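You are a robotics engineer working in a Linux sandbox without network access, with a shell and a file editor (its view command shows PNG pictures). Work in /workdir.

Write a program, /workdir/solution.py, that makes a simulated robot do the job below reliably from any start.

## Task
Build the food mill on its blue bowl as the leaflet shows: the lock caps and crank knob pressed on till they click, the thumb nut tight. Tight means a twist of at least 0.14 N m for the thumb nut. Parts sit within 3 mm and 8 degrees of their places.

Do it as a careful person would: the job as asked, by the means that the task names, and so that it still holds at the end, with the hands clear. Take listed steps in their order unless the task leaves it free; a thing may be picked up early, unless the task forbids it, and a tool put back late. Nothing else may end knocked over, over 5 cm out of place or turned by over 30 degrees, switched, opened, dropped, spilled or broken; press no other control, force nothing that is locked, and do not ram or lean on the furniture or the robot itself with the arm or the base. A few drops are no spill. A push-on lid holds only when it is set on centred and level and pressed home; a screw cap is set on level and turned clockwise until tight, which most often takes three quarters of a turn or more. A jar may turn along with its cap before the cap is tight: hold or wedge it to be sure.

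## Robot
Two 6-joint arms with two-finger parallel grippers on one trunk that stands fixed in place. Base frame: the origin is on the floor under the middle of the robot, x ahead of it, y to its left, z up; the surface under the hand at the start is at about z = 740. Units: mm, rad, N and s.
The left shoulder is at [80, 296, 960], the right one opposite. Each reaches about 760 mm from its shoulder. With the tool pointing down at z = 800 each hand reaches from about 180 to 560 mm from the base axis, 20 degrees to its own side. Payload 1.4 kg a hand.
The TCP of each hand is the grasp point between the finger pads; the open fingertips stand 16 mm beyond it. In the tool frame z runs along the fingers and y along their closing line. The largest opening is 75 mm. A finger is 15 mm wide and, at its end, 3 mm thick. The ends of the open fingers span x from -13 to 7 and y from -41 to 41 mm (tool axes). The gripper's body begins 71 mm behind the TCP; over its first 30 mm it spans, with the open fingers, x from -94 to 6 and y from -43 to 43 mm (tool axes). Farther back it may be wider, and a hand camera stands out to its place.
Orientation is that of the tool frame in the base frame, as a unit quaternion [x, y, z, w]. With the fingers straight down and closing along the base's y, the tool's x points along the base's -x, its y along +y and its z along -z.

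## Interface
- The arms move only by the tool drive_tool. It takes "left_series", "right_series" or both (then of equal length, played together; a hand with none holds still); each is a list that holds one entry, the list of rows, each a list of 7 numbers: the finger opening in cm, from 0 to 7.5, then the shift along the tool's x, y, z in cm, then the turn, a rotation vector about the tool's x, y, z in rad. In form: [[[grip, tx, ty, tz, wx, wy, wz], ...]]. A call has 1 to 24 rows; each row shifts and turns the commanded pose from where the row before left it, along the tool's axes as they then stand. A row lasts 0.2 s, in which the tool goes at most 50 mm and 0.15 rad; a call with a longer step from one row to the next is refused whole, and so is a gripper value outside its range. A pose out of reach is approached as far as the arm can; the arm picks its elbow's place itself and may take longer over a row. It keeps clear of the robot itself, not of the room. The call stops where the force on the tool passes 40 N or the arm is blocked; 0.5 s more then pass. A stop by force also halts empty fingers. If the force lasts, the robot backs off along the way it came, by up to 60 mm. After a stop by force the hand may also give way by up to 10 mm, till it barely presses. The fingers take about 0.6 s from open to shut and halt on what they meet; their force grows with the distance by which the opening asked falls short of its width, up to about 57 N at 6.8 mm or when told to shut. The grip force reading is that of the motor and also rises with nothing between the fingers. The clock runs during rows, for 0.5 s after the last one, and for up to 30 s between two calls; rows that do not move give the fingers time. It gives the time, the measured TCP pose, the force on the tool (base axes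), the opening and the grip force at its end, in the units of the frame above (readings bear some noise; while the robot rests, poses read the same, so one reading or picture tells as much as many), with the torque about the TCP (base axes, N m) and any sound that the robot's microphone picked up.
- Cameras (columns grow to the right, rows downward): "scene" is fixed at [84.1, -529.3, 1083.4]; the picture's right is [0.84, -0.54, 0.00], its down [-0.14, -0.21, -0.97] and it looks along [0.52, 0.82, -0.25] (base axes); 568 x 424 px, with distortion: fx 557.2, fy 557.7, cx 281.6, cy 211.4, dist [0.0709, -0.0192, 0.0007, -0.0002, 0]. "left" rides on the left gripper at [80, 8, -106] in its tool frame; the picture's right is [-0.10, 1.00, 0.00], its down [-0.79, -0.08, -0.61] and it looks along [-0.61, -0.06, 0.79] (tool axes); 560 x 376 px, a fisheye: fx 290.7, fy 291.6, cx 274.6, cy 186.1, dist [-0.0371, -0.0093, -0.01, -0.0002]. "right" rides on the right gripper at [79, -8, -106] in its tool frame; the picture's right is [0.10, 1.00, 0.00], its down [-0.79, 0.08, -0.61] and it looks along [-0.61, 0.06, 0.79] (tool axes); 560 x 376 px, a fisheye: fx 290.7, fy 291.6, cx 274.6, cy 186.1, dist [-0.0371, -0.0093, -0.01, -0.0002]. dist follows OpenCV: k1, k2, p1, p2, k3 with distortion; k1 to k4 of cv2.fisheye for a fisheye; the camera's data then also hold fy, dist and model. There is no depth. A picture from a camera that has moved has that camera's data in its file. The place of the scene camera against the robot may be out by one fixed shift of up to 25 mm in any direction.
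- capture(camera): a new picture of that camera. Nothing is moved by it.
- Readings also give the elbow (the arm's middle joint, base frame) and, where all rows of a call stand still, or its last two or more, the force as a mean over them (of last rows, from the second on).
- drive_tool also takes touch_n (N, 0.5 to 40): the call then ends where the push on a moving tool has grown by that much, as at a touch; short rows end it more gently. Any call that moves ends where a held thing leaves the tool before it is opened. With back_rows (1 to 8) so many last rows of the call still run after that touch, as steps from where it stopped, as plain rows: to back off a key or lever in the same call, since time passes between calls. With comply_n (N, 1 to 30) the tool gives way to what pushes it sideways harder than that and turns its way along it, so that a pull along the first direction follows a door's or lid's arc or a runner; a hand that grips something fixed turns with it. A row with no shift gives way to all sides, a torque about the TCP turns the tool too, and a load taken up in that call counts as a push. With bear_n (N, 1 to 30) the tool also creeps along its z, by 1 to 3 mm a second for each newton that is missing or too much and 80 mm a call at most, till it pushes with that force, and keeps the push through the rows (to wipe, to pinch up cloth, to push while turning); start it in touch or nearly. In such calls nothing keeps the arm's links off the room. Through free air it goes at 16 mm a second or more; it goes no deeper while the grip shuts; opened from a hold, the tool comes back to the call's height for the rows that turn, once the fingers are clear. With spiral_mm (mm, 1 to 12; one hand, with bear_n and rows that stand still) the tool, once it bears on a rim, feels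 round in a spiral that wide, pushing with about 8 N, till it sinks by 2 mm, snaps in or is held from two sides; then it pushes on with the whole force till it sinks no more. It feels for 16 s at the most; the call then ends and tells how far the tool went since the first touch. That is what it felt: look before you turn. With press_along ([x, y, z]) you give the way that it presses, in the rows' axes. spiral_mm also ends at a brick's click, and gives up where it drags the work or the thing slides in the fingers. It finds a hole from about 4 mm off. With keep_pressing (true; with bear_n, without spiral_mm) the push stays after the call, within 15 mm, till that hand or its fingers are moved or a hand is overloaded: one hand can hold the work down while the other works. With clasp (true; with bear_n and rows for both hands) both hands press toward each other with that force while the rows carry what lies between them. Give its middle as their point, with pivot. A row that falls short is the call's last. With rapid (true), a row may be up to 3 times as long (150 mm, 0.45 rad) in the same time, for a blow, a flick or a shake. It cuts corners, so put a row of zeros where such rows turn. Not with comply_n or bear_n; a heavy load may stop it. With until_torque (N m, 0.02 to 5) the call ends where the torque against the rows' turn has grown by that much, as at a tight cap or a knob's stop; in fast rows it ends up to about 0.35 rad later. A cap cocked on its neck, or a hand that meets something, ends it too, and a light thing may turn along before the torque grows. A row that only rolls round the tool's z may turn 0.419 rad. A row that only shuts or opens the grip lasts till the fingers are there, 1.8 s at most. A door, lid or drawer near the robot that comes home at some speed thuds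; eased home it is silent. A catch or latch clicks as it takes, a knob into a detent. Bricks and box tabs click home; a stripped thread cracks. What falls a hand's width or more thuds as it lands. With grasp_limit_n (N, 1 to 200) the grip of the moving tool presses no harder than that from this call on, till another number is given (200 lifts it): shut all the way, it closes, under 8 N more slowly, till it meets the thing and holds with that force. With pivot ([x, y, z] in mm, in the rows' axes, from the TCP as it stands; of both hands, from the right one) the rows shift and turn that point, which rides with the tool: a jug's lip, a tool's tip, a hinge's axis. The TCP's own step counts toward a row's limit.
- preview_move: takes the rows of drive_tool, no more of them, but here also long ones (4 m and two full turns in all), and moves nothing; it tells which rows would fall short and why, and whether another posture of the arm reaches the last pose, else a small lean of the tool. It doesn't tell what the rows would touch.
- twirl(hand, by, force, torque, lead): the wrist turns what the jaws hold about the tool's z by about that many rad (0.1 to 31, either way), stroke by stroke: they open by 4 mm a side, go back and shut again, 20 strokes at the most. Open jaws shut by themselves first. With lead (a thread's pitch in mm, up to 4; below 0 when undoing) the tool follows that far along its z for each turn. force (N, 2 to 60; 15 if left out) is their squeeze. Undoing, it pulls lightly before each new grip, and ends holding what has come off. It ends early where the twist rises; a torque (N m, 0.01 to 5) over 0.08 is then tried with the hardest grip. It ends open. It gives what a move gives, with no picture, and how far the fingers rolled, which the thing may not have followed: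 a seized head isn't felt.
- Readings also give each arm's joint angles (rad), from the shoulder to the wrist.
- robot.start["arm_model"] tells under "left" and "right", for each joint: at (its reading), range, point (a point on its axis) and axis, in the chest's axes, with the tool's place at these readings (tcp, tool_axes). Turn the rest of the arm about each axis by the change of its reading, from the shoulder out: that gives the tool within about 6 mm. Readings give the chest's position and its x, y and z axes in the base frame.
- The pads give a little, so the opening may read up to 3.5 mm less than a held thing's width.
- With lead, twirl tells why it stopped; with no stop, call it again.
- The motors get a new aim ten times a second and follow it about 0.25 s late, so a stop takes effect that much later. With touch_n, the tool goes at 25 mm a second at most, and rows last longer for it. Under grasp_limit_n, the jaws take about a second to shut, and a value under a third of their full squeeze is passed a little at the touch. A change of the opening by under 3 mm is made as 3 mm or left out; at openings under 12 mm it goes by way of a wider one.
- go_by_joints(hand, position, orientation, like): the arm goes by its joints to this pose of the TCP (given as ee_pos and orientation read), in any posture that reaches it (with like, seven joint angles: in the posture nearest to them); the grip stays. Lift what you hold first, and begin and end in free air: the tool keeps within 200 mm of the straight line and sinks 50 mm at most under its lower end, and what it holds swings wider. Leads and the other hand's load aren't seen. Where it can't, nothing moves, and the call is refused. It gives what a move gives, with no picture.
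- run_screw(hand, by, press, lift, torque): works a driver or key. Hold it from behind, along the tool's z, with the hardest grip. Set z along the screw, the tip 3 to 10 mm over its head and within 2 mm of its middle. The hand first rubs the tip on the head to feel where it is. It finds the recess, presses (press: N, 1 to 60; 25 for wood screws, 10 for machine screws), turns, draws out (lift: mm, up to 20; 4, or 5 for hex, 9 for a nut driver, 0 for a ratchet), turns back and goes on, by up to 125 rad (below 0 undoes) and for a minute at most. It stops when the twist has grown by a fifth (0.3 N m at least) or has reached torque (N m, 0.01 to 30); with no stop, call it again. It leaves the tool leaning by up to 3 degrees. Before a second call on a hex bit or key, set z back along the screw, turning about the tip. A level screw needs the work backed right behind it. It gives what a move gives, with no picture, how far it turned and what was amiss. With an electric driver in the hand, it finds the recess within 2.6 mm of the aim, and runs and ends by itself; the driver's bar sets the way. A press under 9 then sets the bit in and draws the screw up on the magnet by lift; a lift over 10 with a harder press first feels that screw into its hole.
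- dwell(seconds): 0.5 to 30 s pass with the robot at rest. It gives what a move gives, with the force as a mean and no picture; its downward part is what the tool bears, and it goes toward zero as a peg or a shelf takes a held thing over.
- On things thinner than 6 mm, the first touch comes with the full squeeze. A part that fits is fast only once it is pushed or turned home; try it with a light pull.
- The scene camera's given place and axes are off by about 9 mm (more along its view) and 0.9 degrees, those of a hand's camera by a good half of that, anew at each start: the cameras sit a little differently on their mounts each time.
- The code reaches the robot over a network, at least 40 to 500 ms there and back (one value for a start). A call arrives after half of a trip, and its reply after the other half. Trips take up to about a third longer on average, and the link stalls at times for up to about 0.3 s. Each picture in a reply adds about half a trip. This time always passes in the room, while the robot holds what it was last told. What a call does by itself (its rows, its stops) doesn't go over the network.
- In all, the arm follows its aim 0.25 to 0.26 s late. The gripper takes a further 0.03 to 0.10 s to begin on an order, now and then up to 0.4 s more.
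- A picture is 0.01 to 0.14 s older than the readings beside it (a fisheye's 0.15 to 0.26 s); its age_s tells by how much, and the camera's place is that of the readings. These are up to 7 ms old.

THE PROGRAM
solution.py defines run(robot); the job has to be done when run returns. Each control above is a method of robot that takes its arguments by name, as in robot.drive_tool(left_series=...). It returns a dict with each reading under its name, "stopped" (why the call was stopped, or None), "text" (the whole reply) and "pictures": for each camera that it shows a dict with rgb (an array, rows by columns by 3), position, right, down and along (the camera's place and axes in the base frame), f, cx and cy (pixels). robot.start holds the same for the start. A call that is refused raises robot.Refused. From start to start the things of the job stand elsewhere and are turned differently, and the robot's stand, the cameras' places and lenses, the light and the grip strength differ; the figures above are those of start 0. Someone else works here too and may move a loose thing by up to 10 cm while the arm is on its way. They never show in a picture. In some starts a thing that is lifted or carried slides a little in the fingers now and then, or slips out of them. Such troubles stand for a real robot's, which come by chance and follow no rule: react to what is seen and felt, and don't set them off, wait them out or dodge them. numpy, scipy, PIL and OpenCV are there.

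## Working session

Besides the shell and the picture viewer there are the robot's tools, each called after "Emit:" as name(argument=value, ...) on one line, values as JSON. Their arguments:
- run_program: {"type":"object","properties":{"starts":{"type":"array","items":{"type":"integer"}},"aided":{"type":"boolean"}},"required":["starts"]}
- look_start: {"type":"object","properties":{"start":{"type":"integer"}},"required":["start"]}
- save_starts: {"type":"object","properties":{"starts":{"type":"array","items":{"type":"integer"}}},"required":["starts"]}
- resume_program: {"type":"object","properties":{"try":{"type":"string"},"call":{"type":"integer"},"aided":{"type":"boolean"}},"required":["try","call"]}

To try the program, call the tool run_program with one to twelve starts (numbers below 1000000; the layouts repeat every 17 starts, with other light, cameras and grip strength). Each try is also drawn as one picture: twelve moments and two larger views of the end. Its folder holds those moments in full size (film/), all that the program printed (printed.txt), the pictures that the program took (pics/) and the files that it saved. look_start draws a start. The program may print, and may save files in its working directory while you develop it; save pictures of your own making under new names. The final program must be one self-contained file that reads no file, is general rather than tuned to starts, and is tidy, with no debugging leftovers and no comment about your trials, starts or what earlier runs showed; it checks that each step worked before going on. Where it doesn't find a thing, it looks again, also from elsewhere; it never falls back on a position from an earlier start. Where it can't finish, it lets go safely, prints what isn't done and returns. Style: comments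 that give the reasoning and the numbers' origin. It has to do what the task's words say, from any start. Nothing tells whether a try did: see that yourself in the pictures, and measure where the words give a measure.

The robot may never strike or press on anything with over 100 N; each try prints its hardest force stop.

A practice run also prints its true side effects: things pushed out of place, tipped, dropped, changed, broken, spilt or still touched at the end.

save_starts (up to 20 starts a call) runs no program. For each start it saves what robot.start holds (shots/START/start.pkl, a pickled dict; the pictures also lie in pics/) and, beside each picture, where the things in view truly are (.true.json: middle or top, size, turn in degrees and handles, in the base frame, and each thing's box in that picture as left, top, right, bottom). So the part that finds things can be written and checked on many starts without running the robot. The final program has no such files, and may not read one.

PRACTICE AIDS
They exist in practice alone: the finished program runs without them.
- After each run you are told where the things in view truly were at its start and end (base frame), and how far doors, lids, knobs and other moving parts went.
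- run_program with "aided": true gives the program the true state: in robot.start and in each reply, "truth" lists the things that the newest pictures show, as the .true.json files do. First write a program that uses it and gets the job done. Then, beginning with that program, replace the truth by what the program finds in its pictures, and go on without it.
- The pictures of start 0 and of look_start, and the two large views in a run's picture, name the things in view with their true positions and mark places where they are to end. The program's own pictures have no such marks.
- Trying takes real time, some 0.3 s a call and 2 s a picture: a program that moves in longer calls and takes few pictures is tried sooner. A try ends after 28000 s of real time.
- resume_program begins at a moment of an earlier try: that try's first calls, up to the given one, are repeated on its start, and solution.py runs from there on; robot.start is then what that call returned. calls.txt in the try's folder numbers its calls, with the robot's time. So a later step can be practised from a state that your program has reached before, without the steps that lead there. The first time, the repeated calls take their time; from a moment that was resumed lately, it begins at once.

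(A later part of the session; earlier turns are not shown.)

Emit:
run_program(starts=[1,2,3,4,5,7])

```text
start 1: the program ran to its end; ended at 85 s after 74 calls; force stops 0; side effects: none; picture: runs/007_start1/film.png
truly, at the start (base frame, mm): mill bowl middle [517.0, 151.0, 771.0], turned -95.0 degrees; mill hopper middle [565.0, 402.0, 786.0], turned 151.0 degrees; sieve disc middle [661.0, -114.0, 754.0], turned 120.0 degrees; mill rotor middle [565.0, -28.0, 790.0], turned -34.0 degrees; rotor spring middle [371.0, 309.0, 750.0], turned 60.0 degrees; spring collar middle [420.0, 287.0, 745.0], turned -24.0 degrees; mill bridge middle [427.0, -141.0, 745.0], turned 49.0 degrees; mill crank middle [360.0, 448.0, 753.0], turned -118.0 degrees; lock cap middle [476.0, 21.0, 748.0], turned 60.0 degrees; lock cap middle [336.0, 255.0, 748.0], turned 20.0 degrees; thumb nut middle [386.0, -106.0, 751.0], turned -135.0 degrees; crank knob middle [358.0, 53.0, 751.0], turned 75.0 degrees; green tin lid middle [356.0, -431.0, 746.0], turned -91.0 degrees; orange tin lid middle [358.0, -351.0, 746.0], turned -91.0 degrees; chili tin middle [441.0, -432.0, 764.0], turned -91.0 degrees; thyme tin middle [443.0, -352.0, 764.0], turned -91.0 degrees
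truly, at the end (base frame, mm): mill bowl middle [517.0, 151.0, 771.0], turned -95.0 degrees; mill hopper middle [565.0, 402.0, 786.0], turned 151.0 degrees; sieve disc middle [661.0, -114.0, 754.0], turned 120.0 degrees; mill rotor middle [565.0, -28.0, 790.0], turned -34.0 degrees; rotor spring middle [371.0, 309.0, 750.0], turned 60.0 degrees; spring collar middle [420.0, 287.0, 745.0], turned -24.0 degrees; mill bridge middle [427.0, -141.0, 745.0], turned 49.0 degrees; mill crank middle [360.0, 448.0, 753.0], turned -118.0 degrees; lock cap middle [476.0, 21.0, 748.0], turned 60.0 degrees; lock cap middle [336.0, 255.0, 748.0], turned 20.0 degrees; thumb nut middle [386.0, -106.0, 751.0], turned -135.0 degrees; crank knob middle [358.0, 53.0, 751.0], turned 75.0 degrees; red tin lid middle [359.0, -271.0, 746.0], turned -91.0 degrees; annatto tin middle [444.0, -272.0, 764.0], turned -91.0 degrees; orange tin lid middle [358.0, -351.0, 746.0], turned -91.0 degrees; thyme tin middle [443.0, -352.0, 764.0], turned -91.0 degrees
14  0.55  0.92  0.53 -0.11  0.01]
3 cmd [0.6 1.2 1.2 3.  1.8 1.8] q [0.45 1.58 1.03 3.48 2.11 2.32] tau [ 0.38 -0.16 -0.8  -0.64 -0.12  0.12]
2 cmd [0.4 0.8 0.8 2.  1.2 1.2] q [0.37 1.19 0.84 2.57 1.64 1.77] tau [ 0.21  0.72  0.41  0.   -0.08  0.02]
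1 cmd [0.2 0.4 0.4 1.  0.6 0.6] q [0.29 0.98 0.03 1.76 1.04 1.1 ] tau [ 0.1  -0.29 -0.86 -0.62 -0.01  0.06]
0 cmd [0. 0. 0. 0. 0. 0.] q [ 0.18  0.51 -0.48  1.05  0.41  0.68] tau [ 0.04 -0.15 -0.82 -0.66 -0.01  0.05]
-1 cmd [-0.2 -0.4 -0.4 -1.  -0.6 -0.6] q [ 0.06 -0.03 -0.44 -0.36  0.09  0.07] tau [ 0.14  0.38  0.   -0.18 -0.04  0.03]
-2 cmd [-0.4 -0.8 -0.8 -2.  -1.2 -1.2] q [-0.28 -0.45 -1.21 -1.13 -0.86 -0.74] tau [ 0.06 -0.08 -0.75 -0.63 -0.02  0.06]
-3 cmd [-0.6 -1.2 -1.2 -3.  -1.8 -1.8] q [-0.62 -1.15 -1.08 -2.54 -1.4  -1.4 ] tau [ 0.28 -0.1  -0.83 -0.68 -0.11  0.12]
-4 cmd [-0.8 -1.6 -1.6 -4.  -2.4 -2.4] q [-0.88 -1.17 -1.96 -2.94 -2.14 -1.95] tau [ 0.22  0.97  0.83  0.29 -0.06  0.01]
-5 cmd [-1. -2. -2. -5. -3. -3.] q [-1.02 -1.86 -2.09 -4.19 -2.64 -2.62] tau [ 0.16  0.19 -0.19 -0.26 -0.06  0.07]
-4 cmd [-0.8 -1.6 -1.6 -4.  -2.4 -2.4] q [-0.91 -1.88 -1.33 -4.29 -2.49 -2.49] tau [ 0.26 -0.27 -0.62 -0.42 -0.09  0.07]
-3 cmd [-0.6 -1.2 -1.2 -3.  -1.8 -1.8] q [-0.68 -1.54 -1.39 -3.4  -2.47 -2.4 ] tau [ 0.18 -0.23 -0.56 -0.42 -0.08  0.04]
-2 cmd [-0.4 -0.8 -0.8 -2.  -1.2 -1.2] q [-0.5  -1.14 -1.29 -1.78 -1.63 -1.76] tau [-0.5  -0.06  0.19  0.19  0.13 -0.07]
-1 cmd [-0.2 -0.4 -0.4 -1.  -0.6 -0.6] q [-0.34 -0.72 -0.63 -1.31 -1.16 -1.07] tau [-0.37  0.03  0.72  0.62  0.14 -0.08]
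0 cmd [0. 0. 0. 0. 0. 0.] q [-0.04 -0.3  -0.52 -0.09 -0.56 -0.49] tau [-0.12 -0.27 -0.11  0.02  0.03 -0.  ]
clock: 82.7
left_ee_pos: [340.5, 201.0, 927.4]
left_orientation: [0.003, 1.0, 0.001, 0.001]
left_wrist_force: [0.4, 0.1, 0.0]
left_mean force: [0.32, 0.0, -0.08]
left_torque: [0.03, -0.03, 0.01]
left_opening: 0.0
left_grip_force: 41.5
left_joint angles: [0.298, 0.272, 0.0, 1.723, 1.145, 1.573, 0.293]
left_elbow: [147.0, 272.9, 1213.9]
right_ee_pos: [452.3, -97.6, 904.9]
right_orientation: [-0.004, 0.975, 0.007, 0.221]
right_wrist_force: [-0.2, -0.4, 0.6]
right_mean force: [-0.45, -0.74, 0.66]
right_torque: [0.04, -0.02, 0.0]
right_opening: 0.0
right_grip_force: 41.8
right_joint angles: [0.506, 0.457, 0.0, 1.574, 0.707, 1.768, 0.457]
right_elbow: [179.0, -233.9, 1196.9]
right joints allow a turn about the tool's z of: [1.571, -2.618]
chest position: [-0.1, -0.1, 959.9]
chest axes: [[1.0, 0.0, 0.0], [0.0, 1.0, 0.0], [0.0, 0.0, 1.0]]

start 2: the program ran to its end; ended at 81 s after 74 calls; force stops 0; side effects: none; picture: runs/007_start2/film.png
truly, at the start (base frame, mm): mill bowl middle [560.0, 146.0, 771.0], turned -91.0 degrees; mill hopper middle [589.0, 351.0, 786.0], turned -79.0 degrees; sieve disc middle [653.0, -117.0, 754.0], turned -83.0 degrees; mill rotor middle [598.0, 11.0, 790.0], turned -51.0 degrees; rotor spring middle [368.0, 372.0, 750.0], turned -2.0 degrees; spring collar middle [459.0, 418.0, 745.0], turned -98.0 degrees; mill bridge middle [492.0, -75.0, 745.0], turned -120.0 degrees; mill crank middle [473.0, 244.0, 753.0], turned 38.0 degrees; lock cap middle [326.0, -90.0, 748.0], turned -162.0 degrees; lock cap middle [584.0, -70.0, 748.0], turned -166.0 degrees; thumb nut middle [526.0, -172.0, 751.0], turned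 -27.0 degrees; crank knob middle [404.0, 297.0, 751.0], turned 10.0 degrees; red tin lid middle [359.0, -271.0, 746.0], turned -91.0 degrees; annatto tin middle [444.0, -272.0, 764.0], turned -91.0 degrees; orange tin lid middle [358.0, -351.0, 746.0], turned -91.0 degrees; thyme tin middle [443.0, -352.0, 764.0], turned -91.0 degrees
truly, at the end (base frame, mm): mill bowl middle [560.0, 146.0, 771.0], turned -91.0 degrees; mill hopper middle [589.0, 351.0, 786.0], turned -79.0 degrees; sieve disc middle [653.0, -117.0, 754.0], turned -83.0 degrees; mill rotor middle [598.0, 11.0, 790.0], turned -51.0 degrees; rotor spring middle [368.0, 372.0, 750.0], turned -2.0 degrees; spring collar middle [459.0, 418.0, 745.0], turned -98.0 degrees; mill bridge middle [492.0, -75.0, 745.0], turned -120.0 degrees; mill crank middle [473.0, 244.0, 753.0], turned 38.0 degrees; lock cap middle [326.0, -90.0, 748.0], turned -162.0 degrees; lock cap middle [584.0, -70.0, 748.0], turned -166.0 degrees; thumb nut middle [526.0, -172.0, 751.0], turned -27.0 degrees; crank knob middle [404.0, 297.0, 751.0], turned 10.0 degrees; red tin lid middle [359.0, -271.0, 746.0], turned -91.0 degrees; annatto tin middle [444.0, -272.0, 764.0], turned -91.0 degrees; orange tin lid middle [358.0, -351.0, 746.0], turned -91.0 degrees; thyme tin middle [443.0, -352.0, 764.0], turned -91.0 degrees
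  0.62  0.67  0.26  0.02  0.03]
3 cmd [0.6 1.2 1.2 3.  1.8 1.8] q [0.59 1.43 1.17 3.71 2.26 2.23] tau [ 0.29  0.   -0.45 -0.4  -0.1   0.09]
2 cmd [0.4 0.8 0.8 2.  1.2 1.2] q [0.52 1.14 0.92 2.5  1.83 1.77] tau [ 0.16  0.2  -0.18 -0.27 -0.03  0.07]
1 cmd [0.2 0.4 0.4 1.  0.6 0.6] q [0.23 0.63 0.46 1.63 0.95 1.18] tau [ 0.18  0.46  0.43  0.16 -0.07  0.05]
0 cmd [0. 0. 0. 0. 0. 0.] q [ 0.    0.36 -0.22  0.73  0.31  0.51] tau [ 0.21  0.43 -0.58 -0.71 -0.07  0.1 ]
-1 cmd [-0.2 -0.4 -0.4 -1.  -0.6 -0.6] q [-0.32 -0.04 -0.67 -0.23 -0.38 -0.1 ] tau [-0.21  0.1  -0.55 -0.53  0.08  0.06]
-2 cmd [-0.4 -0.8 -0.8 -2.  -1.2 -1.2] q [-0.3  -0.48 -0.89 -1.21 -0.69 -0.66] tau [ 0.31  0.54  0.37  0.09 -0.12  0.09]
-3 cmd [-0.6 -1.2 -1.2 -3.  -1.8 -1.8] q [-0.57 -1.03 -1.18 -2.39 -1.3  -1.24] tau [ 0.22  0.74  0.74  0.33 -0.07  0.03]
-4 cmd [-0.8 -1.6 -1.6 -4.  -2.4 -2.4] q [-0.92 -1.22 -1.85 -3.26 -2.17 -2.  ] tau [ 0.15  0.13 -0.67 -0.65 -0.04  0.1 ]
-5 cmd [-1. -2. -2. -5. -3. -3.] q [-0.98 -1.78 -2.19 -4.15 -2.56 -2.36] tau [ 0.13 -0.2  -0.99 -0.77 -0.05  0.12]
-4 cmd [-0.8 -1.6 -1.6 -4.  -2.4 -2.4] q [-0.79 -1.77 -1.23 -4.34 -2.38 -2.39] tau [-0.35  0.14  0.46  0.32  0.15 -0.1 ]
-3 cmd [-0.6 -1.2 -1.2 -3.  -1.8 -1.8] q [-0.69 -1.63 -0.88 -3.87 -2.3  -2.34] tau [-0.22 -0.19 -0.34 -0.23  0.07 -0.  ]
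-2 cmd [-0.4 -0.8 -0.8 -2.  -1.2 -1.2] q [-0.46 -1.01 -0.81 -2.28 -1.66 -1.7 ] tau [-0.03 -0.38 -0.55 -0.32 -0.02 -0.02]
-1 cmd [-0.2 -0.4 -0.4 -1.  -0.6 -0.6] q [-0.32 -0.77 -0.5  -1.53 -1.15 -1.31] tau [-0.11 -0.6  -0.54 -0.22  0.08 -0.01]
0 cmd [0. 0. 0. 0. 0. 0.] q [-0.1  -0.45  0.18 -0.81 -0.66 -0.67] tau [ 0.26 -0.48 -0.18  0.07 -0.12 -0.03]
clock: 79.0
left_ee_pos: [342.0, 201.5, 929.2]
left_orientation: [0.002, 1.0, 0.003, 0.003]
left_wrist_force: [0.3, -0.1, -0.9]
left_mean force: [0.57, -0.11, -0.13]
left_torque: [0.02, 0.01, -0.04]
left_opening: 0.0
left_grip_force: 41.3
left_joint angles: [0.297, 0.274, 0.0, 1.714, 1.15, 1.578, 0.293]
left_elbow: [147.2, 272.9, 1214.1]
right_ee_pos: [452.0, -98.1, 903.0]
right_orientation: [-0.005, 0.975, 0.008, 0.222]
right_wrist_force: [-0.8, 0.1, 1.2]
right_mean force: [-0.12, -0.57, 0.88]
right_torque: [0.04, 0.01, 0.06]
right_opening: 0.0
right_grip_force: 41.2
right_joint angles: [0.506, 0.454, 0.0, 1.587, 0.695, 1.766, 0.454]
right_elbow: [179.1, -234.0, 1197.0]
right joints allow a turn about the tool's z of: [1.571, -2.618]
chest position: [-0.1, -0.2, 960.0]
chest axes: [[1.0, 0.0, 0.0], [0.0, 1.0, 0.0], [0.0, 0.0, 1.0]]

start 3: the program crashed; ended at 0 s after 1 calls; force stops 0; side effects: none; picture: runs/007_start3/film.png
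truly, at the start (base frame, mm): mill bowl middle [527.0, 228.0, 771.0], turned 48.0 degrees; mill hopper middle [628.0, 386.0, 786.0], turned -13.0 degrees; sieve disc middle [715.0, -166.0, 754.0], turned -44.0 degrees; mill rotor middle [639.0, -33.0, 790.0], turned -86.0 degrees; rotor spring middle [440.0, 148.0, 750.0], turned 22.0 degrees; spring collar middle [395.0, 298.0, 745.0], turned -112.0 degrees; mill bridge middle [444.0, -101.0, 745.0], turned 52.0 degrees; mill crank middle [435.0, 378.0, 753.0], turned 120.0 degrees; lock cap middle [442.0, -175.0, 748.0], turned -172.0 degrees; lock cap middle [425.0, 200.0, 748.0], turned -131.0 degrees; thumb nut middle [456.0, 59.0, 751.0], turned -114.0 degrees; crank knob middle [536.0, -6.0, 751.0], turned -46.0 degrees; green tin lid middle [427.0, -431.0, 746.0], turned -91.0 degrees; orange tin lid middle [428.0, -351.0, 746.0], turned -91.0 degrees; red tin lid middle [430.0, -271.0, 746.0], turned -91.0 degrees; chili tin middle [512.0, -432.0, 764.0], turned -91.0 degrees
truly, at the end (base frame, mm): mill bowl middle [527.0, 228.0, 771.0], turned 48.0 degrees; mill hopper middle [628.0, 386.0, 786.0], turned -13.0 degrees; sieve disc middle [715.0, -166.0, 754.0], turned -44.0 degrees; mill rotor middle [639.0, -33.0, 790.0], turned -86.0 degrees; rotor spring middle [440.0, 148.0, 750.0], turned 22.0 degrees; spring collar middle [395.0, 298.0, 745.0], turned -112.0 degrees; mill bridge middle [444.0, -101.0, 745.0], turned 52.0 degrees; mill crank middle [435.0, 378.0, 753.0], turned 120.0 degrees; lock cap middle [442.0, -175.0, 748.0], turned -172.0 degrees; lock cap middle [425.0, 200.0, 748.0], turned -131.0 degrees; thumb nut middle [456.0, 59.0, 751.0], turned -114.0 degrees; crank knob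 middle [536.0, -6.0, 751.0], turned -46.0 degrees; green tin lid middle [427.0, -431.0, 746.0], turned -91.0 degrees; orange tin lid middle [428.0, -351.0, 746.0], turned -91.0 degrees; red tin lid middle [430.0, -271.0, 746.0], turned -91.0 degrees; chili tin middle [512.0, -432.0, 764.0], turned -91.0 degrees
Traceback (most recent call last):
  File "solution.py", line 120, in run
    jmove(arm,[340,sg*200,930],Ry(15*D)@DOWN,quiet=True)
    ~~~~~^^^^^^^^^^^^^^^^^^^^^^^^^^^^^^^^^^^^^^^^^^^^^^^
  File "solution.py", line 104, in jmove
    t=arm.W.robot.preview_move(**{arm.side+'_series':[rows[i:i+24]]})['text']
      ~~~~~~~~~~~~~~~~~~~~~~~~^^^^^^^^^^^^^^^^^^^^^^^^^^^^^^^^^^^^^^^
Refused: 7.51 is not a number from 0 to 7.5

start 4: the program ran to its end; ended at 73 s after 74 calls; force stops 0; side effects: none; picture: runs/007_start4/film.png
truly, at the start (base frame, mm): mill bowl middle [561.0, 208.0, 771.0], turned -68.0 degrees; mill hopper middle [624.0, 386.0, 786.0], turned -79.0 degrees; sieve disc middle [636.0, -104.0, 754.0], turned 42.0 degrees; mill rotor middle [495.0, -54.0, 790.0], turned -135.0 degrees; rotor spring middle [502.0, 317.0, 750.0], turned 2.0 degrees; spring collar middle [494.0, 79.0, 745.0], turned -9.0 degrees; mill bridge middle [404.0, -101.0, 745.0], turned 137.0 degrees; mill crank middle [410.0, 323.0, 753.0], turned -44.0 degrees; lock cap middle [415.0, 51.0, 748.0], turned -160.0 degrees; lock cap middle [558.0, -2.0, 748.0], turned -54.0 degrees; thumb nut middle [465.0, 137.0, 751.0], turned -6.0 degrees; crank knob middle [512.0, 28.0, 751.0], turned 144.0 degrees; red tin lid middle [394.0, -235.0, 746.0], turned -91.0 degrees; annatto tin middle [479.0, -237.0, 764.0], turned -91.0 degrees; orange tin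 lid middle [393.0, -315.0, 746.0], turned -91.0 degrees; thyme tin middle [478.0, -317.0, 764.0], turned -91.0 degrees
truly, at the end (base frame, mm): mill bowl middle [561.0, 208.0, 771.0], turned -68.0 degrees; mill hopper middle [624.0, 386.0, 786.0], turned -79.0 degrees; sieve disc middle [636.0, -104.0, 754.0], turned 42.0 degrees; mill rotor middle [495.0, -54.0, 790.0], turned -135.0 degrees; rotor spring middle [502.0, 317.0, 750.0], turned 2.0 degrees; spring collar middle [494.0, 79.0, 745.0], turned -9.0 degrees; mill bridge middle [404.0, -101.0, 745.0], turned 137.0 degrees; mill crank middle [410.0, 323.0, 753.0], turned -44.0 degrees; lock cap middle [415.0, 51.0, 748.0], turned -160.0 degrees; lock cap middle [558.0, -2.0, 748.0], turned -54.0 degrees; thumb nut middle [465.0, 137.0, 751.0], turned -6.0 degrees; crank knob middle [512.0, 28.0, 751.0], turned 144.0 degrees; red tin lid middle [394.0, -235.0, 746.0], turned -91.0 degrees; annatto tin middle [479.0, -237.0, 764.0], turned -91.0 degrees; orange tin lid middle [393.0, -315.0, 746.0], turned -91.0 degrees; thyme tin middle [478.0, -317.0, 764.0], turned -91.0 degrees
 [ 0.11  0.55  0.26 -0.04 -0.05  0.03]
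3 cmd [0.6 1.2 1.2 3.  1.8 1.8] q [0.61 1.57 0.98 3.67 2.09 2.38] tau [ 0.06  0.33 -0.21 -0.35 -0.04  0.09]
2 cmd [0.4 0.8 0.8 2.  1.2 1.2] q [0.38 1.01 0.97 2.26 1.52 1.53] tau [ 0.41  0.31 -0.24 -0.36 -0.18  0.13]
1 cmd [0.2 0.4 0.4 1.  0.6 0.6] q [0.4  0.84 0.36 1.66 1.17 1.2 ] tau [-0.32  0.57  0.48  0.14  0.14 -0.02]
0 cmd [0. 0. 0. 0. 0. 0.] q [0.01 0.27 0.26 0.35 0.31 0.52] tau [ 0.38  0.56  0.32 -0.   -0.11  0.07]
-1 cmd [-0.2 -0.4 -0.4 -1.  -0.6 -0.6] q [-0.19 -0.16 -0.41 -0.37 -0.38 -0.21] tau [-0.03  0.29 -0.12 -0.24  0.03  0.03]
-2 cmd [-0.4 -0.8 -0.8 -2.  -1.2 -1.2] q [-0.41 -0.64 -0.62 -1.35 -1.01 -0.82] tau [ 0.24  0.61  0.29 -0.02 -0.09  0.04]
-3 cmd [-0.6 -1.2 -1.2 -3.  -1.8 -1.8] q [-0.5  -0.85 -1.22 -2.29 -1.34 -1.49] tau [ 0.21  0.57  0.18 -0.12 -0.07  0.05]
-4 cmd [-0.8 -1.6 -1.6 -4.  -2.4 -2.4] q [-0.87 -1.65 -1.15 -3.61 -2.34 -1.91] tau [ 0.33  0.33  0.04 -0.12 -0.11  0.03]
-5 cmd [-1. -2. -2. -5. -3. -3.] q [-0.83 -1.92 -1.79 -4.6  -2.42 -2.39] tau [ 0.37  0.78  0.62  0.2  -0.14  0.05]
-4 cmd [-0.8 -1.6 -1.6 -4.  -2.4 -2.4] q [-0.92 -1.86 -1.32 -4.51 -2.51 -2.4 ] tau [ 0.05 -0.25 -0.69 -0.53 -0.05  0.06]
-3 cmd [-0.6 -1.2 -1.2 -3.  -1.8 -1.8] q [-0.72 -1.54 -1.02 -3.5  -2.49 -2.41] tau [ 0.17 -0.17  0.45  0.49 -0.04 -0.07]
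-2 cmd [-0.4 -0.8 -0.8 -2.  -1.2 -1.2] q [-0.51 -1.16 -0.78 -2.51 -1.8  -1.87] tau [ 0.03 -0.7  -0.45 -0.09 -0.02 -0.03]
-1 cmd [-0.2 -0.4 -0.4 -1.  -0.6 -0.6] q [-0.36 -0.6  -0.45 -1.66 -1.3  -1.19] tau [-0.18 -0.16 -0.    0.07  0.05 -0.03]
0 cmd [0. 0. 0. 0. 0. 0.] q [-0.1  -0.44  0.4  -0.55 -0.49 -0.54] tau [-0.29  0.67  1.03  0.59  0.09 -0.07]
clock: 71.5
left_ee_pos: [340.9, 200.3, 929.3]
left_orientation: [0.005, 1.0, 0.003, 0.003]
left_wrist_force: [-0.5, -0.2, -0.7]
left_mean force: [0.25, -0.22, -0.36]
left_torque: [0.0, -0.04, 0.03]
left_opening: 0.0
left_grip_force: 38.6
left_joint angles: [0.302, 0.272, 0.0, 1.716, 1.15, 1.58, 0.293]
left_elbow: [147.0, 273.1, 1214.0]
right_ee_pos: [450.3, -99.5, 901.5]
right_orientation: [-0.004, 0.976, 0.005, 0.219]
right_wrist_force: [-1.6, -1.6, -1.3]
right_mean force: [-0.69, -1.11, 0.31]
right_torque: [0.01, 0.0, 0.01]
right_opening: 0.0
right_grip_force: 38.1
right_joint angles: [0.506, 0.457, 0.0, 1.587, 0.702, 1.77, 0.459]
right_elbow: [178.9, -234.0, 1196.9]
right joints allow a turn about the tool's z of: [1.571, -2.618]
chest position: [-0.1, -0.2, 960.0]
chest axes: [[1.0, 0.0, 0.0], [0.0, 1.0, 0.0], [0.0, 0.0, 1.0]]

start 5: the program ran to its end; ended at 72 s after 74 calls; force stops 0; side effects: none; picture: runs/007_start5/film.png
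truly, at the start (base frame, mm): mill bowl middle [539.0, 165.0, 771.0], turned -91.0 degrees; mill hopper middle [480.0, 399.0, 786.0], turned -154.0 degrees; sieve disc middle [656.0, -142.0, 754.0], turned 159.0 degrees; mill rotor middle [609.0, 1.0, 790.0], turned -47.0 degrees; rotor spring middle [398.0, 203.0, 750.0], turned 82.0 degrees; spring collar middle [324.0, 353.0, 745.0], turned 41.0 degrees; mill bridge middle [451.0, -49.0, 745.0], turned -106.0 degrees; mill crank middle [350.0, 283.0, 753.0], turned 42.0 degrees; lock cap middle [365.0, 111.0, 748.0], turned -169.0 degrees; lock cap middle [348.0, -31.0, 748.0], turned -107.0 degrees; thumb nut middle [357.0, -118.0, 751.0], turned -101.0 degrees; crank knob middle [334.0, 78.0, 751.0], turned 105.0 degrees; red tin lid middle [359.0, -271.0, 746.0], turned -91.0 degrees; annatto tin middle [444.0, -272.0, 764.0], turned -91.0 degrees; orange tin lid middle [358.0, -351.0, 746.0], turned -91.0 degrees; thyme tin middle [443.0, -352.0, 764.0], turned -91.0 degrees
truly, at the end (base frame, mm): mill bowl middle [539.0, 165.0, 771.0], turned -91.0 degrees; mill hopper middle [480.0, 399.0, 786.0], turned -154.0 degrees; sieve disc middle [656.0, -142.0, 754.0], turned 159.0 degrees; mill rotor middle [609.0, 1.0, 790.0], turned -47.0 degrees; rotor spring middle [398.0, 203.0, 750.0], turned 82.0 degrees; spring collar middle [324.0, 353.0, 745.0], turned 41.0 degrees; mill bridge middle [451.0, -49.0, 745.0], turned -106.0 degrees; mill crank middle [350.0, 283.0, 753.0], turned 42.0 degrees; lock cap middle [365.0, 111.0, 748.0], turned -169.0 degrees; lock cap middle [348.0, -31.0, 748.0], turned -107.0 degrees; thumb nut middle [357.0, -118.0, 751.0], turned -101.0 degrees; crank knob middle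 [334.0, 78.0, 751.0], turned 105.0 degrees; red tin lid middle [359.0, -271.0, 746.0], turned -91.0 degrees; annatto tin middle [444.0, -272.0, 764.0], turned -91.0 degrees; orange tin lid middle [358.0, -351.0, 746.0], turned -91.0 degrees; thyme tin middle [443.0, -352.0, 764.0], turned -91.0 degrees
37 -0.26 -0.66 -0.43 -0.13  0.03]
3 cmd [0.6 1.2 1.2 3.  1.8 1.8] q [0.59 1.46 1.31 3.14 2.25 2.41] tau [ 0.8  -0.24 -1.1  -0.84 -0.27  0.15]
2 cmd [0.4 0.8 0.8 2.  1.2 1.2] q [0.34 1.22 0.88 2.36 1.69 1.71] tau [ 0.25  0.32  0.33  0.16 -0.11  0.02]
1 cmd [0.2 0.4 0.4 1.  0.6 0.6] q [0.22 0.84 0.19 1.66 1.18 1.  ] tau [ 0.02  0.49  0.35  0.08  0.01 -0.  ]
0 cmd [0. 0. 0. 0. 0. 0.] q [-0.1   0.32  0.09  0.64  0.33  0.53] tau [-0.14  0.62  0.45  0.11  0.06  0.01]
-1 cmd [-0.2 -0.4 -0.4 -1.  -0.6 -0.6] q [-0.17 -0.12 -0.35 -0.55 -0.27  0.01] tau [ 0.18  0.09 -0.52 -0.54 -0.07  0.11]
-2 cmd [-0.4 -0.8 -0.8 -2.  -1.2 -1.2] q [-0.15 -0.4  -0.96 -1.55 -0.58 -0.58] tau [ 0.34 -0.19 -0.82 -0.62 -0.12  0.07]
-3 cmd [-0.6 -1.2 -1.2 -3.  -1.8 -1.8] q [-0.54 -0.9  -1.3  -2.5  -1.51 -1.28] tau [-0.25 -0.05 -0.64 -0.55  0.1   0.06]
-4 cmd [-0.8 -1.6 -1.6 -4.  -2.4 -2.4] q [-0.82 -1.13 -1.74 -3.35 -2.19 -2.  ] tau [ 0.06  0.8   0.35 -0.05 -0.03  0.07]
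-5 cmd [-1. -2. -2. -5. -3. -3.] q [-0.96 -1.66 -1.97 -4.79 -2.72 -2.56] tau [ 0.63  0.12 -0.59 -0.57 -0.24  0.13]
-4 cmd [-0.8 -1.6 -1.6 -4.  -2.4 -2.4] q [-0.89 -1.63 -1.87 -4.33 -2.58 -2.48] tau [ 0.   -0.21  0.    0.1   0.02 -0.02]
-3 cmd [-0.6 -1.2 -1.2 -3.  -1.8 -1.8] q [-0.62 -1.41 -1.28 -3.24 -2.19 -2.14] tau [-0.27  0.18  0.75  0.59  0.06 -0.07]
-2 cmd [-0.4 -0.8 -0.8 -2.  -1.2 -1.2] q [-0.39 -1.02 -1.15 -2.35 -1.42 -1.72] tau [-0.38 -0.73 -0.55 -0.15  0.14 -0.01]
-1 cmd [-0.2 -0.4 -0.4 -1.  -0.6 -0.6] q [-0.28 -0.42 -0.93 -1.16 -1.14 -1.24] tau [ 0.33 -0.06  0.19  0.19 -0.14  0.02]
0 cmd [0. 0. 0. 0. 0. 0.] q [-0.01 -0.37  0.06 -0.64 -0.4  -0.5 ] tau [ 0.05 -0.42 -0.25 -0.02 -0.01 -0.04]
clock: 70.8
left_ee_pos: [342.8, 201.0, 929.8]
left_orientation: [0.004, 1.0, 0.003, 0.002]
left_wrist_force: [0.8, -0.5, 0.2]
left_mean force: [0.64, 0.17, -0.38]
left_torque: [0.02, 0.02, -0.05]
left_opening: 0.0
left_grip_force: 38.4
left_joint angles: [0.298, 0.279, 0.0, 1.707, 1.154, 1.576, 0.29]
left_elbow: [149.0, 272.8, 1214.2]
right_ee_pos: [451.9, -98.1, 902.9]
right_orientation: [-0.004, 0.975, 0.006, 0.222]
right_wrist_force: [-0.2, -0.1, 1.0]
right_mean force: [-0.03, -0.46, 1.09]
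right_torque: [0.01, -0.01, 0.05]
right_opening: 0.0
right_grip_force: 38.5
right_joint angles: [0.508, 0.457, 0.0, 1.58, 0.702, 1.772, 0.459]
right_elbow: [179.0, -233.1, 1196.8]
right joints allow a turn about the tool's z of: [1.571, -2.618]
chest position: [0.0, -0.0, 960.1]
chest axes: [[1.0, 0.0, 0.0], [0.0, 1.0, 0.0], [0.0, 0.0, 1.0]]

start 7: the program ran to its end; ended at 84 s after 74 calls; force stops 0; side effects: none; picture: runs/007_start7/film.png
truly, at the start (base frame, mm): mill bowl middle [488.0, 225.0, 771.0], turned -104.0 degrees; mill hopper middle [546.0, 453.0, 786.0], turned 45.0 degrees; sieve disc middle [574.0, -86.0, 754.0], turned 67.0 degrees; mill rotor middle [528.0, 81.0, 790.0], turned -51.0 degrees; rotor spring middle [313.0, 345.0, 750.0], turned -172.0 degrees; spring collar middle [399.0, 399.0, 745.0], turned -108.0 degrees; mill bridge middle [410.0, 3.0, 745.0], turned -101.0 degrees; mill crank middle [420.0, 349.0, 753.0], turned 55.0 degrees; lock cap middle [477.0, -100.0, 748.0], turned 41.0 degrees; lock cap middle [262.0, 109.0, 748.0], turned 75.0 degrees; thumb nut middle [345.0, 111.0, 751.0], turned 18.0 degrees; crank knob middle [390.0, 483.0, 751.0], turned -162.0 degrees; red tin lid middle [288.0, -200.0, 746.0], turned -91.0 degrees; annatto tin middle [373.0, -201.0, 764.0], turned -91.0 degrees; orange tin lid middle [287.0, -280.0, 746.0], turned -91.0 degrees; thyme tin middle [372.0, -281.0, 764.0], turned -91.0 degrees
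truly, at the end (base frame, mm): mill bowl middle [488.0, 225.0, 771.0], turned -104.0 degrees; mill hopper middle [546.0, 453.0, 786.0], turned 45.0 degrees; sieve disc middle [574.0, -86.0, 754.0], turned 67.0 degrees; mill rotor middle [528.0, 81.0, 790.0], turned -51.0 degrees; rotor spring middle [313.0, 345.0, 750.0], turned -172.0 degrees; spring collar middle [399.0, 399.0, 745.0], turned -108.0 degrees; mill bridge middle [410.0, 3.0, 745.0], turned -101.0 degrees; mill crank middle [420.0, 349.0, 753.0], turned 55.0 degrees; lock cap middle [477.0, -100.0, 748.0], turned 41.0 degrees; lock cap middle [262.0, 109.0, 748.0], turned 75.0 degrees; thumb nut middle [345.0, 111.0, 751.0], turned 18.0 degrees; crank knob middle [390.0, 483.0, 751.0], turned -162.0 degrees; annatto tin middle [373.0, -201.0, 764.0], turned -91.0 degrees; thyme tin middle [372.0, -281.0, 764.0], turned -91.0 degrees; red tin lid middle [288.0, -200.0, 746.0], turned -91.0 degrees; orange tin lid middle [287.0, -280.0, 746.0], turned -91.0 degrees
au [-0.3   0.13  0.37  0.27  0.15 -0.05]
3 cmd [0.6 1.2 1.2 3.  1.8 1.8] q [0.66 1.48 1.21 3.53 2.33 2.27] tau [ 0.03  0.35  0.28  0.08 -0.01  0.03]
2 cmd [0.4 0.8 0.8 2.  1.2 1.2] q [0.37 0.9  0.99 2.25 1.57 1.49] tau [-0.06 -0.48 -0.78 -0.44  0.06  0.04]
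1 cmd [0.2 0.4 0.4 1.  0.6 0.6] q [0.36 0.65 0.49 1.57 1.23 1.14] tau [-0.15  0.29  0.17  0.01 -0.02  0.03]
0 cmd [0. 0. 0. 0. 0. 0.] q [0.07 0.19 0.12 0.56 0.31 0.46] tau [ 0.17  0.34  0.23  0.04 -0.05  0.06]
-1 cmd [-0.2 -0.4 -0.4 -1.  -0.6 -0.6] q [-0.23 -0.01 -0.77 -0.17 -0.39 -0.26] tau [-0.31  0.23 -0.33 -0.39  0.11  0.04]
-2 cmd [-0.4 -0.8 -0.8 -2.  -1.2 -1.2] q [-0.4  -0.38 -1.27 -1.12 -1.08 -0.93] tau [ 0.5   0.11 -0.66 -0.63 -0.17  0.11]
-3 cmd [-0.6 -1.2 -1.2 -3.  -1.8 -1.8] q [-0.45 -0.8  -1.41 -1.98 -1.31 -1.54] tau [ 0.36  0.57  0.43  0.13 -0.13  0.06]
-4 cmd [-0.8 -1.6 -1.6 -4.  -2.4 -2.4] q [-0.81 -1.12 -1.93 -3.03 -2.25 -1.97] tau [ 0.28  0.25  0.14  0.06 -0.1   0.04]
-5 cmd [-1. -2. -2. -5. -3. -3.] q [-0.96 -1.62 -2.21 -3.97 -2.76 -2.5 ] tau [-0.02  0.6   0.52  0.22  0.01 -0.01]
-4 cmd [-0.8 -1.6 -1.6 -4.  -2.4 -2.4] q [-0.8  -1.66 -1.43 -4.16 -2.7  -2.42] tau [ 0.04  0.23  0.21  0.05 -0.06  0.03]
-3 cmd [-0.6 -1.2 -1.2 -3.  -1.8 -1.8] q [-0.67 -1.51 -1.14 -3.54 -2.41 -2.39] tau [-0.19  0.15  0.45  0.34  0.04 -0.04]
-2 cmd [-0.4 -0.8 -0.8 -2.  -1.2 -1.2] q [-0.4  -1.17 -0.65 -2.33 -1.51 -1.8 ] tau [-0.01  0.1   0.93  0.78 -0.01 -0.11]
-1 cmd [-0.2 -0.4 -0.4 -1.  -0.6 -0.6] q [-0.21 -0.7  -0.29 -1.45 -1.01 -1.2 ] tau [-0.16 -0.11 -0.2  -0.16  0.05 -0.03]
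0 cmd [0. 0. 0. 0. 0. 0.] q [ 0.01 -0.31 -0.03 -0.46 -0.36 -0.59] tau [-0.05 -0.3   0.09  0.22  0.01 -0.07]
clock: 82.4
left_ee_pos: [341.9, 201.6, 929.2]
left_orientation: [0.005, 1.0, 0.003, 0.003]
left_wrist_force: [0.6, 0.3, -0.2]
left_mean force: [0.53, -0.04, -0.43]
left_torque: [0.02, 0.02, 0.0]
left_opening: 0.0
left_grip_force: 40.2
left_joint angles: [0.298, 0.274, 0.0, 1.716, 1.148, 1.58, 0.288]
left_elbow: [147.1, 273.1, 1214.1]
right_ee_pos: [451.6, -98.3, 902.8]
right_orientation: [-0.005, 0.975, 0.005, 0.221]
right_wrist_force: [-1.0, -0.8, 0.8]
right_mean force: [-0.47, -0.82, 0.63]
right_torque: [0.04, -0.02, 0.06]
right_opening: 0.0
right_grip_force: 40.3
right_joint angles: [0.508, 0.459, 0.0, 1.58, 0.702, 1.772, 0.456]
right_elbow: [180.1, -232.9, 1196.9]
right joints allow a turn about the tool's z of: [1.571, -2.618]
chest position: [0.1, -0.1, 960.0]
chest axes: [[1.0, 0.0, 0.0], [0.0, 1.0, 0.0], [0.0, 0.0, 1.0]]
```

```bash
cd /workdir && ls . dev runs && cat dev/base.py dev/kin.py dev/base2.py
```

```text
.:
ba.pkl
crop.py
dev
pics
rows.pkl
runs
shots
solution.py
start0
t1.py
t10.py
t2.py
t3.py
t4.py
t5.py
t6.py
t7.py
t8.py
t9.py
tab.py
v

dev:
base.py
base2.py
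cal0.py
e1.py
e2.py
e3.py
e4.py
e5.py
geo.py
kin.py
shapes_p.py

runs:
002_start1
003_start0
004_start0
005_start0
006_start0
006_start11
006_start8
007_start1
007_start2
007_start3
007_start4
007_start5
007_start7
import numpy as np, cv2, pickle, json, time
from scipy.spatial.transform import Rotation as Rot
np.set_printoptions(precision=2, suppress=True, linewidth=200)
DOWN=np.array([[-1.,0,0],[0,1,0],[0,0,-1]])
def rv(v): return Rot.from_rotvec(v).as_matrix()
def Rz(a): return rv([0,0,a])
def Ry(a): return rv([0,a,0])
def Rx(a): return rv([a,0,0])
D=np.pi/180
class Arm:
    def __init__(s,W,side):
        s.W=W; s.side=side; s.cp,s.cR=s.pose(); s.grip=W.last[side+'_opening']
    def pose(s):
        r=s.W.last
        return np.array(r[s.side+'_ee_pos']), Rot.from_quat(r[s.side+'_orientation']).as_matrix()
    def rows(s,p,R,step=40,astep=0.14,grip=None):
        g=(s.grip if grip is None else grip)/10
        w=Rot.from_matrix(s.cR.T@R).as_rotvec(); d=np.array(p)-s.cp
        n=max(1,int(np.ceil(max(np.linalg.norm(d)/step,np.linalg.norm(w)/astep))))
        out=[];Rc=s.cR
        for i in range(n):
            out.append([g]+list(Rc.T@d/n/10)+list(w/n)); Rc=Rc@rv(w/n)
        return [[float(x) for x in r] for r in out]
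    def move(s,p,R=None,step=40,grip=None,**kw):
        R=s.cR if R is None else R
        rows=s.rows(p,R,step,grip=grip)
        if grip is not None: s.grip=grip
        for i in range(0,len(rows),24):
            r=s.W.call('drive_tool',**{s.side+'_series':[rows[i:i+24]]},**kw)
            if r['stopped']: print('STOP',r['stopped']); break
        s.cp=np.array(p,float); s.cR=R
        pp,RR=s.pose()
        print(s.side,'cmd',s.cp,'err',pp-s.cp,'rot',Rot.from_matrix(RR@R.T).as_rotvec()/D,'F',r[s.side+'_wrist_force'],'t',r['clock'], list(r.get('pictures',{})))
        return r
class World:
    def __init__(s,robot):
        s.robot=robot; s.last=dict(robot.start); s.log=[]
        s.L=Arm(s,'left'); s.R=Arm(s,'right')
    def call(s,name,**kw):
        r=getattr(s.robot,name)(**kw)
        s.last.update(r); s.log.append((name,kw,r)); return r
    def cap(s,cam):
        return s.call('capture',camera=cam)['pictures'][cam]
    def save(s):
        pickle.dump(dict(start=s.robot.start,log=s.log),open('log.pkl','wb'))
CAMP={'left':np.array([80.,8,-106]),'right':np.array([79.,-8,-106])}
def view(arm,target,dist,pitch,yaw=0,off=20):
    """tool pitched forward by pitch, yawed; the target lies 'off' degrees from tool z as seen from the camera"""
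    R=Rz(yaw*D)@Ry(-pitch*D)@DOWN
    ray=R@np.array([-np.sin(off*D),0,np.cos(off*D)])
    c=np.array(target)-ray*dist
    return c-R@CAMP[arm.side],R
def truth(W):
    out={}
    for t in W.last['truth']: out.setdefault(t['name'],[]).append(t)
    return out
class Kin:
    def __init__(s,m,chest=(0,0,960.)):
        idx=[i for i in range(7) if np.linalg.norm(m['axis'][i])>0.5]; s.idx=idx
        s.at=np.array(m['at'])[idx]; s.rng=np.array(m['range'])[idx]
        s.pt=np.array(m['point'])[idx]+chest; a=np.array(m['axis'])[idx]; s.ax=a/np.linalg.norm(a,axis=1)[:,None]
        s.tcp=np.array(m['tcp'])+chest; s.R0=Rot.from_matrix(np.array(m['tool_axes']).T).as_matrix()
    def fk(s,q,jac=False):
        R=np.eye(3);t=np.zeros(3);P=[];A=[]
        for i in range(6):
            P.append(R@s.pt[i]+t);A.append(R@s.ax[i])
            Ri=rv(s.ax[i]*(q[i]-s.at[i])); t=t+R@(s.pt[i]-Ri@s.pt[i]); R=R@Ri
        p=R@s.tcp+t
        if not jac: return p,R@s.R0
        P=np.array(P);A=np.array(A)
        return p,R@s.R0,np.vstack([np.cross(A,p-P).T,A.T]),P,A
    def ik(s,p,R,q=None):
        q=np.array(s.at if q is None else q,float)
        for it in range(60):
            pp,RR,J,_,_=s.fk(q,True)
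            e=np.r_[p-pp,200*Rot.from_matrix(R@RR.T).as_rotvec()]
            if np.linalg.norm(e)<0.05: break
            J[3:]*=200
            dq=np.linalg.solve(J.T@J+25*np.eye(6),J.T@e)
            q+=dq*min(1,0.4/np.abs(dq).max())
        return q,np.linalg.norm(e)
    def margin(s,p,R,q=None):
        q,e=s.ik(p,R,q)
        if e>1: return -1,q
        return np.minimum(q-s.rng[:,0],s.rng[:,1]-q).min(),q
def jmove(arm,p,R,grip=None,quiet=False):
    """joint-interpolated move"""
    K=arm.K
    qm=np.array(arm.W.last[arm.side+'_joint angles'])[K.idx]
    q0,_=K.ik(arm.cp,arm.cR,qm)
    m,q1=K.margin(np.array(p,float),R,q0)
    if m<0.02:
        m,q1=K.margin(np.array(p,float),R,[0,0.5,1.3,1.0,1.57,0])
    if m<0.02: print('unreachable',p,m,q1); return None
    n=1
    while True:
        P=[K.fk(q0+(q1-q0)*i/n) for i in range(n+1)]
        st=[(a[1].T@(b[0]-a[0]),Rot.from_matrix(a[1].T@b[1]).as_rotvec()) for a,b in zip(P,P[1:])]
        if max(np.linalg.norm(a) for a,b in st)<40 and max(np.linalg.norm(b) for a,b in st)<0.14: break
        n+=1
    if grip is not None: arm.grip=grip
    rows=[[arm.grip/10]+[float(x) for x in a/10]+[float(x) for x in b] for a,b in st]
    for i in range(0,len(rows),24):
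        t=arm.W.robot.preview_move(**{arm.side+'_series':[rows[i:i+24]]})['text']
        if 'every row' not in t: print('preview',p,t); return None
        r=arm.W.call('drive_tool',**{arm.side+'_series':[rows[i:i+24]]})
        arm.cp,arm.cR=P[min(i+24,n)]
        if r['stopped'] or 'out of reach' in r['text']:
            print('STOP',r['stopped']); arm.cp,arm.cR=arm.pose(); return None
    pp,RR=arm.pose()
    if not quiet: print(arm.side,'cmd',arm.cp,'err',pp-arm.cp,'rot',Rot.from_matrix(RR@R.T).as_rotvec()/D)
    return r
def setup(robot):
    W=World(robot)
    for a in (W.L,W.R): a.K=Kin(robot.start['arm_model'][a.side])
    return W
```

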